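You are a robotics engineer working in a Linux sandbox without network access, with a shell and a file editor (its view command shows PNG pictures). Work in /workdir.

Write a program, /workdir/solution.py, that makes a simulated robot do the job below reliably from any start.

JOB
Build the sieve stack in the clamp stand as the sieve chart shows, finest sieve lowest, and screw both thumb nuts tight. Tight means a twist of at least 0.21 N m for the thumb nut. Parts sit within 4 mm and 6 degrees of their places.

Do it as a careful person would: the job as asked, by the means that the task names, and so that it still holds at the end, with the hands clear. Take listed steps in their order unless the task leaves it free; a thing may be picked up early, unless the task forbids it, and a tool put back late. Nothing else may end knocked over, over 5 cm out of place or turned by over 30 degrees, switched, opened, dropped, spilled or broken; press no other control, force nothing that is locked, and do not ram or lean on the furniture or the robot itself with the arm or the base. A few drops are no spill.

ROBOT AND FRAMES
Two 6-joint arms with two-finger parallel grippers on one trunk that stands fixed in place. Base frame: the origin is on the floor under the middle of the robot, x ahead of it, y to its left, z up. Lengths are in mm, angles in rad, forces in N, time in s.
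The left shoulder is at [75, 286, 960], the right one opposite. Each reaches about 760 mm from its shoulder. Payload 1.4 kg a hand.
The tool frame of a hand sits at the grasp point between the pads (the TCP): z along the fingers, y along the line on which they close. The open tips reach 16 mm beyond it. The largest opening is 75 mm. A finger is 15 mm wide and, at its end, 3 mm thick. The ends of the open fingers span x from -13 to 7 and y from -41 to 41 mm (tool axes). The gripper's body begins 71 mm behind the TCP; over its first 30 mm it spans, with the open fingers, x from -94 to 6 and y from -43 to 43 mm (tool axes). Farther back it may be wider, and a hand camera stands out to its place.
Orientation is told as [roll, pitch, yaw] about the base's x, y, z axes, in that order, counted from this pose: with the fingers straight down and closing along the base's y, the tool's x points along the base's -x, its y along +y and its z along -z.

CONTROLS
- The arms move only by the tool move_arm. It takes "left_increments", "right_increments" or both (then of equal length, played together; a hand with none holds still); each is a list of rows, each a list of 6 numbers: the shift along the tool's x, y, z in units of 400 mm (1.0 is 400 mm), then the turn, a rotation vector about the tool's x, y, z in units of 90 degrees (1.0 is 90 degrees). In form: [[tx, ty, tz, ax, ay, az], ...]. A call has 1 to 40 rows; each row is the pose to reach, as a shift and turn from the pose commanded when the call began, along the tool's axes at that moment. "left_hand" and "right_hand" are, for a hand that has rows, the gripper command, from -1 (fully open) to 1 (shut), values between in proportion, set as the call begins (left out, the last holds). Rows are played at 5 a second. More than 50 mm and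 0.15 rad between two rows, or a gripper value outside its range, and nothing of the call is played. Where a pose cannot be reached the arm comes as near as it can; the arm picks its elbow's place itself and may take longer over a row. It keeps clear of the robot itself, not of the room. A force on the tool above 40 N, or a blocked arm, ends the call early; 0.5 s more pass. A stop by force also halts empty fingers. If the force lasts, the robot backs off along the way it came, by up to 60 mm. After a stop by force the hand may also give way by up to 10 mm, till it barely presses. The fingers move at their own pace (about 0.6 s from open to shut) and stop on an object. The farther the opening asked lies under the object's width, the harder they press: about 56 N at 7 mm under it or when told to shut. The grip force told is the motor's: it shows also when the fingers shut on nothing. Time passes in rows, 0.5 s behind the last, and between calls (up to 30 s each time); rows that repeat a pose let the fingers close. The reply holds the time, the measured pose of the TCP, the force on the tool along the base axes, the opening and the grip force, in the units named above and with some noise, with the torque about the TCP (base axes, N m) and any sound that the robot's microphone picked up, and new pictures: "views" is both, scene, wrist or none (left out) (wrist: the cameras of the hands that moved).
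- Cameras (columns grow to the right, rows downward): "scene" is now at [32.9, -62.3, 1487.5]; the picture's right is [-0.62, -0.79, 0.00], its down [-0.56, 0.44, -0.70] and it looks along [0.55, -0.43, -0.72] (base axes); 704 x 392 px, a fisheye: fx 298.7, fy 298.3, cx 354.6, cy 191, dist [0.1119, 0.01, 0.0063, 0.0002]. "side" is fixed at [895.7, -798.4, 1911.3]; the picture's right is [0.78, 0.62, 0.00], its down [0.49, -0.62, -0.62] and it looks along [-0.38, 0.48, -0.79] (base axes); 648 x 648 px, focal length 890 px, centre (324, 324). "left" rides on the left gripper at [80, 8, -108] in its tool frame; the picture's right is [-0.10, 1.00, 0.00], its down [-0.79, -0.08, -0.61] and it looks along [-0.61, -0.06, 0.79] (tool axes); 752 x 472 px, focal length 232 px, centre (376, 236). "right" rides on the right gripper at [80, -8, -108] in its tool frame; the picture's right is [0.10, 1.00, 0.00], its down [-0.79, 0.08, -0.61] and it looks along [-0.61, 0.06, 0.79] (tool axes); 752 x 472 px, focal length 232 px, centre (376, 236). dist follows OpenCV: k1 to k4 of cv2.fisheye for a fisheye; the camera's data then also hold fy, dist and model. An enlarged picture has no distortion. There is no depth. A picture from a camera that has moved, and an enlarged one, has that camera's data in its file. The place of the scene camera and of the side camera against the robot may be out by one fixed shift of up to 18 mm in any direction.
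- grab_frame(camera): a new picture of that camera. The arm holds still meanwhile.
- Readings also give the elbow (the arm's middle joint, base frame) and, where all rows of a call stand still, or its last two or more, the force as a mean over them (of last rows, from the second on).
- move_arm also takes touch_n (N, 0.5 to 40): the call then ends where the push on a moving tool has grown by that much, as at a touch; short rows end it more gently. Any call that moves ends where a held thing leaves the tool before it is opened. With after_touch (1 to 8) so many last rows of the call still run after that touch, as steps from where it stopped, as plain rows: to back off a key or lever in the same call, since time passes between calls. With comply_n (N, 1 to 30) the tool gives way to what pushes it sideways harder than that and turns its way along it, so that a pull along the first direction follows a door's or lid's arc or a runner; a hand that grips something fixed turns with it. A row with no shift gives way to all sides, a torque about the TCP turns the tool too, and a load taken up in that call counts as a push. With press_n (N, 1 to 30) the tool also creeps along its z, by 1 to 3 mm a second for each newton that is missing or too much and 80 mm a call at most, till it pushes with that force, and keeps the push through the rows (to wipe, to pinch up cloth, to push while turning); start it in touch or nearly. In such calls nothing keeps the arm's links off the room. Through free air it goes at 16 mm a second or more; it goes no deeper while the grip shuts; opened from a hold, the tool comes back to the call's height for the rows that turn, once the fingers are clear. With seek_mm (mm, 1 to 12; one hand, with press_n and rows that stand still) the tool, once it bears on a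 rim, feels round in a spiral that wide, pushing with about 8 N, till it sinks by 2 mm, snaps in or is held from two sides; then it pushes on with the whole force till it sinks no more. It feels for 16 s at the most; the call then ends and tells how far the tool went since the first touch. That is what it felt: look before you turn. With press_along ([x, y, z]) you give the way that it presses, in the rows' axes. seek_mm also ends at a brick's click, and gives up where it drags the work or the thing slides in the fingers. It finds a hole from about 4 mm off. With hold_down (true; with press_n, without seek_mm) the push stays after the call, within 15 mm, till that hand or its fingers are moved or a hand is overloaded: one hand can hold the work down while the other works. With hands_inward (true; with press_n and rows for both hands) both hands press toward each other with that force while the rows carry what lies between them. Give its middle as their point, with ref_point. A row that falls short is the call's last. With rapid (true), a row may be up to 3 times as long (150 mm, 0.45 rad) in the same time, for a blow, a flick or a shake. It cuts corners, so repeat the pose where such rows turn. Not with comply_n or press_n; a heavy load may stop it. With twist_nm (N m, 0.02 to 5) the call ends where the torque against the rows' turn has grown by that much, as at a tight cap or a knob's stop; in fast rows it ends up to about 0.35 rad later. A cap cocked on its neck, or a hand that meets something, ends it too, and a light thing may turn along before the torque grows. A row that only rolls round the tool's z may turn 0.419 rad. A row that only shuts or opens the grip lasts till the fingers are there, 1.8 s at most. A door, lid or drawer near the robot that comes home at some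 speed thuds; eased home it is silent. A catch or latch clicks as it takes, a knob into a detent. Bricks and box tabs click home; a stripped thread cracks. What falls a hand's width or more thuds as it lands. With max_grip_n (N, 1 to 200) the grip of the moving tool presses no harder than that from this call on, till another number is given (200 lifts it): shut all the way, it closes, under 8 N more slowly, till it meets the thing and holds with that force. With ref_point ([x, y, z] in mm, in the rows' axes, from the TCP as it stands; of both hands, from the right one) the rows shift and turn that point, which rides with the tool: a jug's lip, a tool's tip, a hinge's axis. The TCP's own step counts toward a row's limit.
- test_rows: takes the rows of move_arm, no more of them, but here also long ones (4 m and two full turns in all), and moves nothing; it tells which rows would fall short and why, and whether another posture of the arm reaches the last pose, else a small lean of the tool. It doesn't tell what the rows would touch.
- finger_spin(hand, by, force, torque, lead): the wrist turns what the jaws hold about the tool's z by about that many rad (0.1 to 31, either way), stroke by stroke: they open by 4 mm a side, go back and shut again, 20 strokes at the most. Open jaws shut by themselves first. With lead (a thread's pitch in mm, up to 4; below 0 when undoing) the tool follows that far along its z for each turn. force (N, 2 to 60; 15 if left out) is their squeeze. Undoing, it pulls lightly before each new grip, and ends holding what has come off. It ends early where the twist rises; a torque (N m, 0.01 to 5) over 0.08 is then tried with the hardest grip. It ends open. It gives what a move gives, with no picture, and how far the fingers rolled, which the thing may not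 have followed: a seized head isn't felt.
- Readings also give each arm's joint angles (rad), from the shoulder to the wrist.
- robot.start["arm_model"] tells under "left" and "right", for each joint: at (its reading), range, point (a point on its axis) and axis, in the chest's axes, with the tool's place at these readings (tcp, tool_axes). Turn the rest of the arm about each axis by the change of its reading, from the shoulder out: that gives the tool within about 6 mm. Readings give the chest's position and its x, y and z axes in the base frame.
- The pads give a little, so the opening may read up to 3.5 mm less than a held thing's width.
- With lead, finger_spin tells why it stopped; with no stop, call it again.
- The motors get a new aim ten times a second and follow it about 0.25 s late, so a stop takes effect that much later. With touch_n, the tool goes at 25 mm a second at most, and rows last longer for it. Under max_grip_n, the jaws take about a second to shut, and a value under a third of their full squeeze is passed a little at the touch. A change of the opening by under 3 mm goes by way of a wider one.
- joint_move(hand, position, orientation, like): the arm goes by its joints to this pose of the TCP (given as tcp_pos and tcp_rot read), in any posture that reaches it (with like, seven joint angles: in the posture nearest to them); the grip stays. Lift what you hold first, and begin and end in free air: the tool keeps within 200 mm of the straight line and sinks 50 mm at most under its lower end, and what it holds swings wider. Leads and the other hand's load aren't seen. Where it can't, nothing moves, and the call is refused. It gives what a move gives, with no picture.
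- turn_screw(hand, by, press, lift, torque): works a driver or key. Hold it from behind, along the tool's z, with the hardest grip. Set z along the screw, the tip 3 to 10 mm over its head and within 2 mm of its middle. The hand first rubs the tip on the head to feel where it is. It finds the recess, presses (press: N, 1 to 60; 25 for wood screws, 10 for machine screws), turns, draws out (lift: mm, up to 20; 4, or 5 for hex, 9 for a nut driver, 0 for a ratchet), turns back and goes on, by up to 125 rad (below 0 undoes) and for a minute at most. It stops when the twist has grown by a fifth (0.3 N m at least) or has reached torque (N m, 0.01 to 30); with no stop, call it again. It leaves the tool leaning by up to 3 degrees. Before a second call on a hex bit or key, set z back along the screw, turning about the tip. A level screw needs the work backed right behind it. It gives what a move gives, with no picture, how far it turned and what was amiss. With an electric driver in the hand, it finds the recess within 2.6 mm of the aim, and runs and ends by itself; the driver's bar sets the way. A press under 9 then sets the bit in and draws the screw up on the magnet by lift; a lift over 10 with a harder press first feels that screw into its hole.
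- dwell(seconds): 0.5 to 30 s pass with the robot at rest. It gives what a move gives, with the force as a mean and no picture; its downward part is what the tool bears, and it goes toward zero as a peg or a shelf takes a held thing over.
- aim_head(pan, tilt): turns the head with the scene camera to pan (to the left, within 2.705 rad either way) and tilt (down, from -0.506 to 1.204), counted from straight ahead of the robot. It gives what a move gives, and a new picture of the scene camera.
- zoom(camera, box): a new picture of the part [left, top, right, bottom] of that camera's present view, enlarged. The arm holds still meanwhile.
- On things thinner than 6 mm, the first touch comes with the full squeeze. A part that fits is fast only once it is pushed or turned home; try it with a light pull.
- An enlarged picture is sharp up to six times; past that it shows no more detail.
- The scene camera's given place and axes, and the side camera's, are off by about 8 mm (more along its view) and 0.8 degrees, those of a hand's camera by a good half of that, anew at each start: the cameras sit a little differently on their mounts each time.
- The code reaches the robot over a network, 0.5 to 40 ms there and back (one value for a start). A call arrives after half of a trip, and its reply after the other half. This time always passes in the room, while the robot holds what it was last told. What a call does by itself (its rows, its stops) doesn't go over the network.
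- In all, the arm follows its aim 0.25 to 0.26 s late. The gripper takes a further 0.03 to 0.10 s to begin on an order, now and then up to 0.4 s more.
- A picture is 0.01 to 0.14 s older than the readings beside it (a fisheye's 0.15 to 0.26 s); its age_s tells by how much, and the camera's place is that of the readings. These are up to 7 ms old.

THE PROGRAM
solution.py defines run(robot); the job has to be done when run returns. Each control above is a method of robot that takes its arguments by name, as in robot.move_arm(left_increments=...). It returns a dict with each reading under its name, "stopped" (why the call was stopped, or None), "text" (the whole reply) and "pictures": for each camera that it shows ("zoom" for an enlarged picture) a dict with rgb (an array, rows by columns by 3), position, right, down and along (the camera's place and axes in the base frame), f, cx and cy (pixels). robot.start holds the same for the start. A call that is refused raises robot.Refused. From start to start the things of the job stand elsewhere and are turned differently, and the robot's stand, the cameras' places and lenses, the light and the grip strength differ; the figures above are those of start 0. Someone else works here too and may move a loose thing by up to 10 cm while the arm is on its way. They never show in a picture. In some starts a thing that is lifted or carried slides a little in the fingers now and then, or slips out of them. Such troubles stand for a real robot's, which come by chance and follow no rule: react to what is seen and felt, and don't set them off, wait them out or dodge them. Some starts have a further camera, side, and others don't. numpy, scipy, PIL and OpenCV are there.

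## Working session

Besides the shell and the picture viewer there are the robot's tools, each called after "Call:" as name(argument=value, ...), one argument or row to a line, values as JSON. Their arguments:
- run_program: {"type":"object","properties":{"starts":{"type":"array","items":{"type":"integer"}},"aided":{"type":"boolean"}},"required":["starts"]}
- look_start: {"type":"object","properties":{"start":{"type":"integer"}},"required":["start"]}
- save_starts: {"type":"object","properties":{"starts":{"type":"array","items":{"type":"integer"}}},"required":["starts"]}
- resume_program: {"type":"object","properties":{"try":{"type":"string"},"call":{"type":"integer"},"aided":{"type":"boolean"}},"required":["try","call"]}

Start 0 reads:
t: 0.0
left_tcp_pos: [265.1, 71.8, 1010.2]
left_tcp_rot: [0.002, -0.009, -0.01]
left_force: [-0.4, 0.3, 0.2]
left_wrist_torque: [0.01, -0.01, -0.01]
left_finger_gap: 75.1
left_grasp_force: 0.1
left_joint angles: [0.745, 0.257, 0.0, 1.414, 1.466, 1.578, 0.737]
left_elbow: [124.3, 242.3, 1215.7]
right_tcp_pos: [221.7, -505.0, 1009.2]
right_tcp_rot: [-0.009, 0.003, -0.009]
right_force: [0.6, -0.1, -0.3]
right_wrist_torque: [-0.01, 0.02, 0.0]
right_finger_gap: 75.1
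right_grasp_force: 0.1
right_joint angles: [-0.78, 0.072, 0.0, 1.635, 1.431, 1.58, -0.771]
right_elbow: [85.2, -326.9, 1225.7]
chest position: [0.0, 0.1, 960.0]
chest axes: [[1.0, -0.0002, 0.0], [0.0002, 1.0, 0.0], [0.0, 0.0, 1.0]]
head pan, tilt: [-0.668, 0.799]
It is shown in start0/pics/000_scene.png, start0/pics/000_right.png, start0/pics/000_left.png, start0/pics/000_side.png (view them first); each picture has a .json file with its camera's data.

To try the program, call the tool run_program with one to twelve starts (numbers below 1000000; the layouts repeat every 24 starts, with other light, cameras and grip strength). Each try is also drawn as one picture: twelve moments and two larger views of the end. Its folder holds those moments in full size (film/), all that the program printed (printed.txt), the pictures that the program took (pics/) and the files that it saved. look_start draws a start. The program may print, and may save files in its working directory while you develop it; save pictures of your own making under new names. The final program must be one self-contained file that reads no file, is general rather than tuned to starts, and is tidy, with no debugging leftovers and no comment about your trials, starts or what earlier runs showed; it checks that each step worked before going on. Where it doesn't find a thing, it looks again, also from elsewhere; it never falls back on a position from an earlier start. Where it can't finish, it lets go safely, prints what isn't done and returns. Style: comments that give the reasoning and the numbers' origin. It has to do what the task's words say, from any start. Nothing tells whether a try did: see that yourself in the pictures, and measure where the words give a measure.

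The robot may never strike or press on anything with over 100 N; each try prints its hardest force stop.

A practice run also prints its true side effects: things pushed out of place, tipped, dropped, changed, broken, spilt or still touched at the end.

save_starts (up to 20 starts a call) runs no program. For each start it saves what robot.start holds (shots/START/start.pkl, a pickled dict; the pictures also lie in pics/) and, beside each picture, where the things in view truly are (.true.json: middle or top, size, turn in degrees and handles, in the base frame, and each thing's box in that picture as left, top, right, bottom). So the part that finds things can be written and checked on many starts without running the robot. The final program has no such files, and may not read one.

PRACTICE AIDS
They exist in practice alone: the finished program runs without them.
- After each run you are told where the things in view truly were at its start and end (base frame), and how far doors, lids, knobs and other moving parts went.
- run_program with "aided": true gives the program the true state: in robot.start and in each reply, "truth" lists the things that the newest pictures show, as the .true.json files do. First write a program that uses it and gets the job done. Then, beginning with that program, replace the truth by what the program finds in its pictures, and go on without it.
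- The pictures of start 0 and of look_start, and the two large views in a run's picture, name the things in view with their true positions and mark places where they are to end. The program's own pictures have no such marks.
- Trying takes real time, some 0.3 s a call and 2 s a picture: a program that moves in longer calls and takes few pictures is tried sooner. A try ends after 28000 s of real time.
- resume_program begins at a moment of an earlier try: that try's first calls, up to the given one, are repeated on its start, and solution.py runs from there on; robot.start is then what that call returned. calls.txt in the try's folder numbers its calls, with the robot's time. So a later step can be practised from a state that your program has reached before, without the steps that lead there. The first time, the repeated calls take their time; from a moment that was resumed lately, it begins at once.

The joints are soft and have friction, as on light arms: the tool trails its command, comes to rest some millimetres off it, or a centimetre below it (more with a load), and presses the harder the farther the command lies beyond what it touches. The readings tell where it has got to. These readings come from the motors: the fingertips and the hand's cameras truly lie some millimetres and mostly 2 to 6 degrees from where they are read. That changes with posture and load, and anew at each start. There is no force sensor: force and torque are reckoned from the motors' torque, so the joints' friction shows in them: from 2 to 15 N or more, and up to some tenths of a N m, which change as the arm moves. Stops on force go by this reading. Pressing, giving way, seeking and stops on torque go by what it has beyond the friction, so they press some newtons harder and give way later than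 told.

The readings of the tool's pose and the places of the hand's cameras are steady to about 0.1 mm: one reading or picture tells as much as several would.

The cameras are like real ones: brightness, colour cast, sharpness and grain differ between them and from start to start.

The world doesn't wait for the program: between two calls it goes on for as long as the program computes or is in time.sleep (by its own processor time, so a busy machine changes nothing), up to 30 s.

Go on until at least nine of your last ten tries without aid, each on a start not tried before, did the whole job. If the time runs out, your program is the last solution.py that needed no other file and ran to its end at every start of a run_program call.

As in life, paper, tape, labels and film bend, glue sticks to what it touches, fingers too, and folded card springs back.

```bash
cd /workdir; ls -laR . | head -50; for f in start0/pics/*.json; do echo $f; cat $f; echo; done; nproc; free -g; python3 -c "import cv2, scipy, numpy; print(cv2.__version__, scipy.__version__, numpy.__version__)"
```

```text
.:
total 16
drwxr-xr-x  4 agent agent 4096 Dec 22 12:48 .
drwxr-xr-x 22 root  root  4096 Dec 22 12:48 ..
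drwxr-xr-x  2 agent agent 4096 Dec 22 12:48 pics
drwxr-xr-x  3 agent agent 4096 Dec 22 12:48 start0

./pics:
total 8
drwxr-xr-x 2 agent agent 4096 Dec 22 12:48 .
drwxr-xr-x 4 agent agent 4096 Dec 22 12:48 ..

./start0:
total 12
drwxr-xr-x 3 agent agent 4096 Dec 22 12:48 .
drwxr-xr-x 4 agent agent 4096 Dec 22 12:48 ..
drwxr-xr-x 2 agent agent 4096 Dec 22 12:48 pics

./start0/pics:
total 1960
drwxr-xr-x 2 agent agent   4096 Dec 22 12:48 .
drwxr-xr-x 3 agent agent   4096 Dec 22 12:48 ..
-rw-r--r-- 1 agent agent    196 Jan  1  1970 000_left.json
-rw-r--r-- 1 agent agent 460990 Jan  1  1970 000_left.png
-rw-r--r-- 1 agent agent    197 Jan  1  1970 000_right.json
-rw-r--r-- 1 agent agent 500432 Jan  1  1970 000_right.png
-rw-r--r-- 1 agent agent    267 Jan  1  1970 000_scene.json
-rw-r--r-- 1 agent agent 392271 Jan  1  1970 000_scene.png
-rw-r--r-- 1 agent agent    196 Jan  1  1970 000_side.json
-rw-r--r-- 1 agent agent 618875 Jan  1  1970 000_side.png
start0/pics/000_left.json
{"position": [184.4, 80.7, 1117.6], "right": [0.1066, 0.9943, 0.0038], "down": [0.7802, -0.0861, 0.6196], "along": [0.6163, -0.0631, -0.7849], "f": 232.1, "cx": 376.0, "cy": 236.0, "age_s": 0.027}
start0/pics/000_right.json
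{"position": [142.8, -511.8, 1117.4], "right": [-0.0894, 0.996, -0.0061], "down": [0.7887, 0.0746, 0.6102], "along": [0.6082, 0.0497, -0.7922], "f": 232.1, "cx": 376.0, "cy": 236.0, "age_s": 0.044}
start0/pics/000_scene.json
{"position": [32.9, -62.3, 1487.5], "right": [-0.6195, -0.785, 0.0], "down": [-0.5628, 0.4441, -0.6972], "along": [0.5473, -0.4319, -0.7169], "f": 298.7, "cx": 354.6, "cy": 191.0, "fy": 298.3, "dist": [0.1119, 0.01, 0.0063, 0.0002], "model": "fisheye", "age_s": 0.24}
start0/pics/000_side.json
{"position": [895.7, -798.4, 1911.3], "right": [0.7817, 0.6236, 0.0], "down": [0.4907, -0.6151, -0.6172], "along": [-0.3849, 0.4825, -0.7868], "f": 890.2, "cx": 324.0, "cy": 324.0, "age_s": 0.106}
2
               total        used        free      shared  buff/cache   available
Mem:               3           0           3           0           0           3
Swap:              0           0           0
4.12.0 1.16.1 2.3.5
```

View /workdir/start0/pics/000_scene.png

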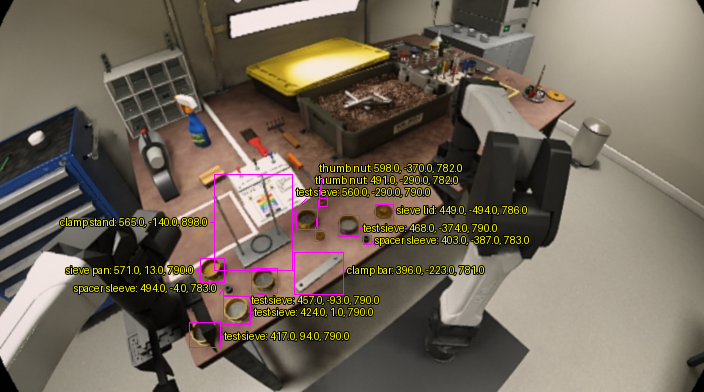

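View /workdir/start0/pics/000_right.png

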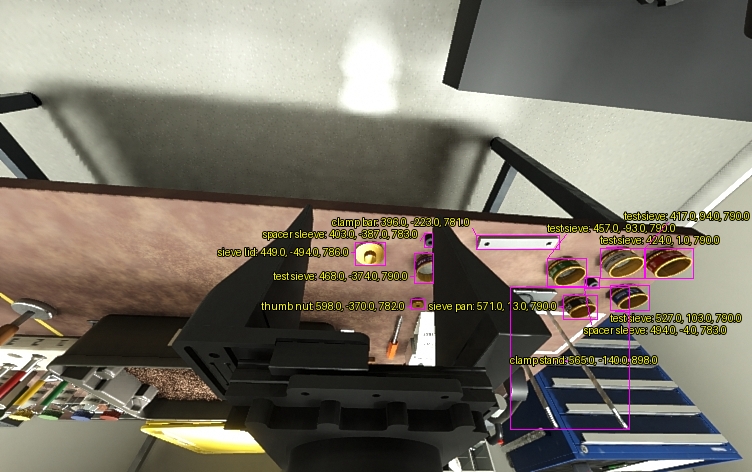

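View /workdir/start0/pics/000_left.png

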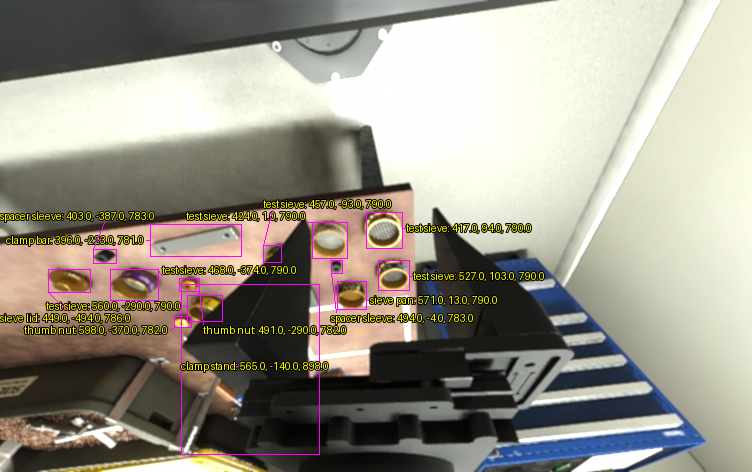

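View /workdir/start0/pics/000_side.png

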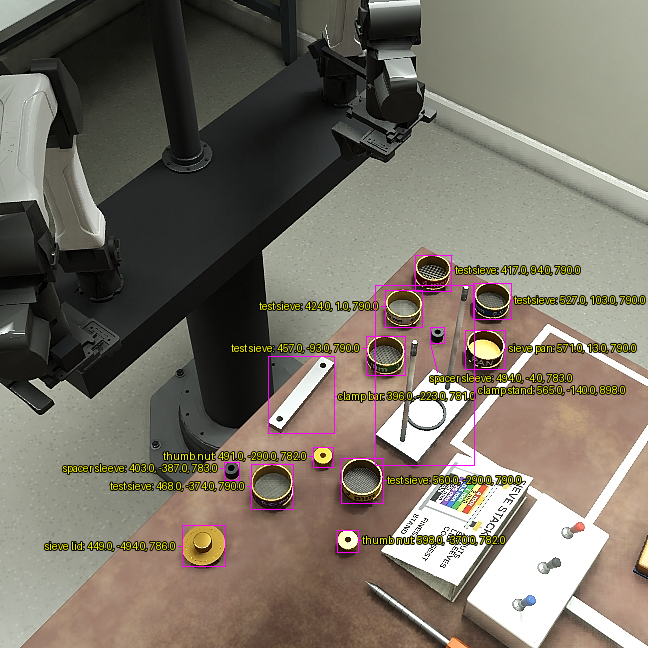

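Call:
save_starts(
  starts=[0,1,2,3,4,5,6,7,8,9,10,11,12,13,14,15,16,17,18,19],
)

```text
shots/0: start.pkl, pics/000_scene.true.json, pics/000_right.true.json, pics/000_left.true.json, pics/000_side.true.json
shots/1: start.pkl, pics/000_scene.true.json, pics/000_right.true.json, pics/000_left.true.json, pics/000_side.true.json
shots/2: start.pkl, pics/000_scene.true.json, pics/000_right.true.json, pics/000_left.true.json, pics/000_side.true.json
shots/3: start.pkl, pics/000_scene.true.json, pics/000_right.true.json, pics/000_left.true.json, pics/000_side.true.json
shots/4: start.pkl, pics/000_scene.true.json, pics/000_right.true.json, pics/000_left.true.json, pics/000_side.true.json
shots/5: start.pkl, pics/000_scene.true.json, pics/000_right.true.json, pics/000_left.true.json, pics/000_side.true.json
shots/6: start.pkl, pics/000_scene.true.json, pics/000_right.true.json, pics/000_left.true.json, pics/000_side.true.json
shots/7: start.pkl, pics/000_scene.true.json, pics/000_right.true.json, pics/000_left.true.json, pics/000_side.true.json
shots/8: start.pkl, pics/000_scene.true.json, pics/000_right.true.json, pics/000_left.true.json, pics/000_side.true.json
shots/9: start.pkl, pics/000_scene.true.json, pics/000_right.true.json, pics/000_left.true.json, pics/000_side.true.json
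shots/10: start.pkl, pics/000_scene.true.json, pics/000_right.true.json, pics/000_left.true.json, pics/000_side.true.json
shots/11: start.pkl, pics/000_scene.true.json, pics/000_right.true.json, pics/000_left.true.json, pics/000_side.true.json
shots/12: start.pkl, pics/000_scene.true.json, pics/000_right.true.json, pics/000_left.true.json, pics/000_side.true.json
shots/13: start.pkl, pics/000_scene.true.json, pics/000_right.true.json, pics/000_left.true.json, pics/000_side.true.json
shots/14: start.pkl, pics/000_scene.true.json, pics/000_right.true.json, pics/000_left.true.json, pics/000_side.true.json
shots/15: start.pkl, pics/000_scene.true.json, pics/000_right.true.json, pics/000_left.true.json, pics/000_side.true.json
shots/16: start.pkl, pics/000_scene.true.json, pics/000_right.true.json, pics/000_left.true.json, pics/000_side.true.json
shots/17: start.pkl, pics/000_scene.true.json, pics/000_right.true.json, pics/000_left.true.json, pics/000_side.true.json
shots/18: start.pkl, pics/000_scene.true.json, pics/000_right.true.json, pics/000_left.true.json, pics/000_side.true.json
shots/19: start.pkl, pics/000_scene.true.json, pics/000_right.true.json, pics/000_left.true.json, pics/000_side.true.json
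```

Call:
look_start(
  start=1,
)

```text
t: 0.0
left_tcp_pos: [257.6, 94.9, 1010.0]
left_tcp_rot: [-0.001, -0.007, -0.011]
left_force: [0.9, -0.6, 0.6]
left_wrist_torque: [-0.02, 0.0, -0.01]
left_finger_gap: 75.0
left_grasp_force: 0.0
left_joint angles: [0.707, 0.171, 0.0, 1.518, 1.443, 1.574, 0.696]
left_elbow: [109.2, 258.1, 1220.2]
right_tcp_pos: [294.8, -156.6, 1010.1]
right_tcp_rot: [0.01, -0.002, 0.011]
right_force: [-0.8, -1.4, 0.2]
right_wrist_torque: [-0.01, -0.02, 0.01]
right_finger_gap: 75.2
right_grasp_force: 0.1
right_joint angles: [0.471, 0.159, 0.0, 1.532, 1.443, 1.564, 0.463]
right_elbow: [116.0, -271.5, 1221.4]
chest position: [0.1, -0.2, 960.0]
chest axes: [[1.0, -0.0002, 0.0], [0.0002, 1.0, 0.0], [0.0, 0.0, 1.0]]
head pan, tilt: [-0.538, 0.857]
pictures: runs/002_start1/pics/000_scene.png, runs/002_start1/pics/000_right.png, runs/002_start1/pics/000_left.png, runs/002_start1/pics/000_side.png
```

Call:
save_starts(
  starts=[20,21,22,23,24,25,26,27,28,29,30,31,32,33,34,35,36,37,38,39],
)

```text
shots/20: start.pkl, pics/000_scene.true.json, pics/000_right.true.json, pics/000_left.true.json, pics/000_side.true.json
shots/21: start.pkl, pics/000_scene.true.json, pics/000_right.true.json, pics/000_left.true.json, pics/000_side.true.json
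shots/22: start.pkl, pics/000_scene.true.json, pics/000_right.true.json, pics/000_left.true.json, pics/000_side.true.json
shots/23: start.pkl, pics/000_scene.true.json, pics/000_right.true.json, pics/000_left.true.json, pics/000_side.true.json
shots/24: start.pkl, pics/000_scene.true.json, pics/000_right.true.json, pics/000_left.true.json, pics/000_side.true.json
shots/25: start.pkl, pics/000_scene.true.json, pics/000_right.true.json, pics/000_left.true.json, pics/000_side.true.json
shots/26: start.pkl, pics/000_scene.true.json, pics/000_right.true.json, pics/000_left.true.json, pics/000_side.true.json
shots/27: start.pkl, pics/000_scene.true.json, pics/000_right.true.json, pics/000_left.true.json, pics/000_side.true.json
shots/28: start.pkl, pics/000_scene.true.json, pics/000_right.true.json, pics/000_left.true.json, pics/000_side.true.json
shots/29: start.pkl, pics/000_scene.true.json, pics/000_right.true.json, pics/000_left.true.json, pics/000_side.true.json
shots/30: start.pkl, pics/000_scene.true.json, pics/000_right.true.json, pics/000_left.true.json, pics/000_side.true.json
shots/31: start.pkl, pics/000_scene.true.json, pics/000_right.true.json, pics/000_left.true.json, pics/000_side.true.json
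shots/32: start.pkl, pics/000_scene.true.json, pics/000_right.true.json, pics/000_left.true.json, pics/000_side.true.json
shots/33: start.pkl, pics/000_scene.true.json, pics/000_right.true.json, pics/000_left.true.json, pics/000_side.true.json
shots/34: start.pkl, pics/000_scene.true.json, pics/000_right.true.json, pics/000_left.true.json, pics/000_side.true.json
shots/35: start.pkl, pics/000_scene.true.json, pics/000_right.true.json, pics/000_left.true.json, pics/000_side.true.json
shots/36: start.pkl, pics/000_scene.true.json, pics/000_right.true.json, pics/000_left.true.json, pics/000_side.true.json
shots/37: start.pkl, pics/000_scene.true.json, pics/000_right.true.json, pics/000_left.true.json, pics/000_side.true.json
shots/38: start.pkl, pics/000_scene.true.json, pics/000_right.true.json, pics/000_left.true.json, pics/000_side.true.json
shots/39: start.pkl, pics/000_scene.true.json, pics/000_right.true.json, pics/000_left.true.json, pics/000_side.true.json
```

```bash
cd /workdir; ls shots/0 shots/0/pics; cat shots/0/pics/000_side.true.json; echo; python3 -c "
import pickle
d=pickle.load(open('shots/0/start.pkl','rb'))
for k,v in d.items():
    if k=='pictures':
        for c,p in v.items(): print(c,{a:(b if a!='rgb' else b.shape) for a,b in p.items()})
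    else: print(k,repr(v))
"
```

```text
shots/0:
pics
start.pkl

shots/0/pics:
000_left.json
000_left.png
000_left.true.json
000_right.json
000_right.png
000_right.true.json
000_scene.json
000_scene.png
000_scene.true.json
000_side.json
000_side.png
000_side.true.json
{"time_s": 0.0, "things": [{"name": "sieve pan", "centre": [571.0, 13.0, 790.0], "size": [58.0, 58.0, 30.0], "yaw": -97.0, "tilt": 0, "foot_top_z": [775.0, 805.0], "box": [465, 330, 505, 369]}, {"name": "test sieve", "centre": [424.0, 1.0, 790.0], "size": [58.0, 58.0, 30.0], "yaw": -14.0, "tilt": 0, "foot_top_z": [775.0, 805.0], "box": [385, 290, 422, 327]}, {"name": "test sieve", "centre": [468.0, -374.0, 790.0], "size": [58.0, 58.0, 30.0], "yaw": -65.0, "tilt": 0, "foot_top_z": [775.0, 805.0], "box": [251, 464, 293, 509]}, {"name": "test sieve", "centre": [527.0, 103.0, 790.0], "size": [58.0, 58.0, 30.0], "yaw": -38.0, "tilt": 0, "foot_top_z": [775.0, 805.0], "box": [473, 283, 511, 319]}, {"name": "test sieve", "centre": [457.0, -93.0, 790.0], "size": [58.0, 58.0, 30.0], "yaw": -123.0, "tilt": 0, "foot_top_z": [775.0, 805.0], "box": [366, 336, 405, 375]}, {"name": "test sieve", "centre": [560.0, -290.0, 790.0], "size": [58.0, 58.0, 30.0], "yaw": -87.0, "tilt": 0, "foot_top_z": [775.0, 805.0], "box": [341, 458, 383, 503]}, {"name": "test sieve", "centre": [417.0, 94.0, 790.0], "size": [58.0, 58.0, 30.0], "yaw": -76.0, "tilt": 0, "foot_top_z": [775.0, 805.0], "box": [415, 255, 451, 291]}, {"name": "sieve lid", "centre": [449.0, -494.0, 786.0], "size": [58.0, 58.0, 22.0], "yaw": 25.0, "tilt": 0, "foot_top_z": [775.0, 797.0], "box": [182, 525, 225, 566]}, {"name": "clamp bar", "centre": [396.0, -223.0, 781.0], "size": [144.0, 24.0, 12.0], "yaw": -85.0, "tilt": 0, "foot_top_z": [775.0, 787.0], "box": [268, 356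, 334, 433]}, {"name": "spacer sleeve", "centre": [403.0, -387.0, 783.0], "size": [20.0, 20.0, 16.0], "yaw": -10.0, "tilt": 0, "foot_top_z": [775.0, 791.0], "box": [224, 462, 239, 480]}, {"name": "spacer sleeve", "centre": [494.0, -4.0, 783.0], "size": [20.0, 20.0, 16.0], "yaw": -66.0, "tilt": 0, "foot_top_z": [775.0, 791.0], "box": [430, 327, 444, 343]}, {"name": "thumb nut", "centre": [491.0, -290.0, 782.0], "size": [28.0, 28.0, 15.0], "yaw": -104.0, "tilt": 0, "foot_top_z": [775.0, 790.0], "box": [313, 447, 333, 467]}, {"name": "thumb nut", "centre": [598.0, -370.0, 782.0], "size": [28.0, 28.0, 15.0], "yaw": -17.0, "tilt": 0, "foot_top_z": [775.0, 790.0], "box": [337, 530, 358, 552]}, {"name": "clamp stand", "centre": [565.0, -140.0, 898.0], "size": [150.0, 75.0, 246.0], "yaw": -90.0, "tilt": 0, "foot_top_z": [775.0, 1021.0], "box": [375, 285, 474, 465]}]}
stopped None
text 't: 0.0\nleft_tcp_pos: [265.1, 71.8, 1010.2]\nleft_tcp_rot: [0.002, -0.009, -0.01]\nleft_force: [-0.4, 0.3, 0.2]\nleft_wrist_torque: [0.01, -0.01, -0.01]\nleft_finger_gap: 75.1\nleft_grasp_force: 0.1\nleft_joint angles: [0.745, 0.257, 0.0, 1.414, 1.466, 1.578, 0.737]\nleft_elbow: [124.3, 242.3, 1215.7]\nright_tcp_pos: [221.7, -505.0, 1009.2]\nright_tcp_rot: [-0.009, 0.003, -0.009]\nright_force: [0.6, -0.1, -0.3]\nright_wrist_torque: [-0.01, 0.02, 0.0]\nright_finger_gap: 75.1\nright_grasp_force: 0.1\nright_joint angles: [-0.78, 0.072, 0.0, 1.635, 1.431, 1.58, -0.771]\nright_elbow: [85.2, -326.9, 1225.7]\nchest position: [0.0, 0.1, 960.0]\nchest axes: [[1.0, -0.0002, 0.0], [0.0002, 1.0, 0.0], [0.0, 0.0, 1.0]]\nhead pan, tilt: [-0.668, 0.799]'
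t 0.0
left_tcp_pos [265.1, 71.8, 1010.2]
left_tcp_rot [0.002, -0.009, -0.01]
left_force [-0.4, 0.3, 0.2]
left_wrist_torque [0.01, -0.01, -0.01]
left_finger_gap 75.1
left_grasp_force 0.1
left_joint angles [0.745, 0.257, 0.0, 1.414, 1.466, 1.578, 0.737]
left_elbow [124.3, 242.3, 1215.7]
right_tcp_pos [221.7, -505.0, 1009.2]
right_tcp_rot [-0.009, 0.003, -0.009]
right_force [0.6, -0.1, -0.3]
right_wrist_torque [-0.01, 0.02, 0.0]
right_finger_gap 75.1
right_grasp_force 0.1
right_joint angles [-0.78, 0.072, 0.0, 1.635, 1.431, 1.58, -0.771]
right_elbow [85.2, -326.9, 1225.7]
chest position [0.0, 0.1, 960.0]
chest axes [[1.0, -0.0002, 0.0], [0.0002, 1.0, 0.0], [0.0, 0.0, 1.0]]
head pan, tilt [-0.668, 0.799]
scene {'position': array([  32.9,  -62.3, 1487.5]), 'right': array([-0.6195, -0.785 ,  0.    ]), 'down': array([-0.5628,  0.4441, -0.6972]), 'along': array([ 0.5473, -0.4319, -0.7169]), 'f': 298.7, 'cx': 354.6, 'cy': 191.0, 'fy': 298.3, 'dist': array([0.1119, 0.01  , 0.0063, 0.0002]), 'model': 'fisheye', 'age_s': 0.24, 'rgb': (392, 704, 3)}
right {'position': array([ 142.8, -511.8, 1117.4]), 'right': array([-0.0894,  0.996 , -0.0061]), 'down': array([0.7887, 0.0746, 0.6102]), 'along': array([ 0.6082,  0.0497, -0.7922]), 'f': 232.1, 'cx': 376.0, 'cy': 236.0, 'age_s': 0.044, 'rgb': (472, 752, 3)}
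left {'position': array([ 184.4,   80.7, 1117.6]), 'right': array([0.1066, 0.9943, 0.0038]), 'down': array([ 0.7802, -0.0861,  0.6196]), 'along': array([ 0.6163, -0.0631, -0.7849]), 'f': 232.1, 'cx': 376.0, 'cy': 236.0, 'age_s': 0.027, 'rgb': (472, 752, 3)}
side {'position': array([ 895.7, -798.4, 1911.3]), 'right': array([0.7817, 0.6236, 0.    ]), 'down': array([ 0.4907, -0.6151, -0.6172]), 'along': array([-0.3849,  0.4825, -0.7868]), 'f': 890.2, 'cx': 324.0, 'cy': 324.0, 'age_s': 0.106, 'rgb': (648, 648, 3)}
arm_model {'left': {'at': [0.74578, 0.25621, 0.0, 1.41389, 1.46573, 1.57725, 0.73601], 'range': [[-2.58309, 3.01942], [-1.53589, 2.05949], [0.0, 0.0], [0.03491, 3.05433], [-1.53589, 1.53589], [0.03491, 3.10669], [-2.05949, 2.05949]], 'point': [[60.0, 300.0, -40.9], [74.7, 286.4, 0.0], [74.7, 286.4, 0.0], [123.8, 241.0, 255.4], [307.3, 71.6, 290.8], [336.6, 44.5, 217.1], [307.9, 71.3, 181.5]], 'axis': [[0.0, 0.0, -1.0], [0.6785, 0.7346, 0.0], [0.0, 0.0, 0.0], [0.6785, 0.7346, 0.0], [0.6785, 0.7346, 0.0], [0.7346, -0.6785, 0.0058], [-0.0087, -0.0008, 1.0]], 'slides': [False, False, False, False, False, False, False], 'tcp': [265.0, 71.9, 50.1], 'tool_axes': [[-0.9999, 0.0097, -0.0087], [0.0097, 1.0, 0.0009], [0.0087, 0.0008, -1.0]]}, 'right': {'at': [-0.77981, 0.07173, 0.0, 1.63468, 1.43134, 1.57865, -0.77126], 'range': [[-2.58309, 3.01942], [-1.53589, 2.05949], [0.0, 0.0], [0.03491, 3.05433], [-1.53589, 1.53589], [0.03491, 3.10669], [-2.05949, 2.05949]], 'point': [[60.0, -300.0, -40.9], [74.2, -314.0, 0.0], [74.2, -314.0, 0.0], [87.7, -327.4, 263.3], [266.1, -503.7, 289.6], [294.4, -531.7, 215.8], [266.2, -504.2, 180.3]], 'axis': [[0.0, 0.0, 1.0], [0.7031, 0.7111, 0.0], [0.0, 0.0, 0.0], [0.7031, 0.7111, 0.0], [0.7031, 0.7111, 0.0], [-0.7111, 0.7031, -0.0038], [-0.0029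, -0.0082, -1.0]], 'slides': [False, False, False, False, False, False, False], 'tcp': [221.8, -505.0, 49.4], 'tool_axes': [[-1.0, 0.0086, 0.0028], [0.0085, 0.9999, -0.0083], [-0.0029, -0.0082, -1.0]]}}
```

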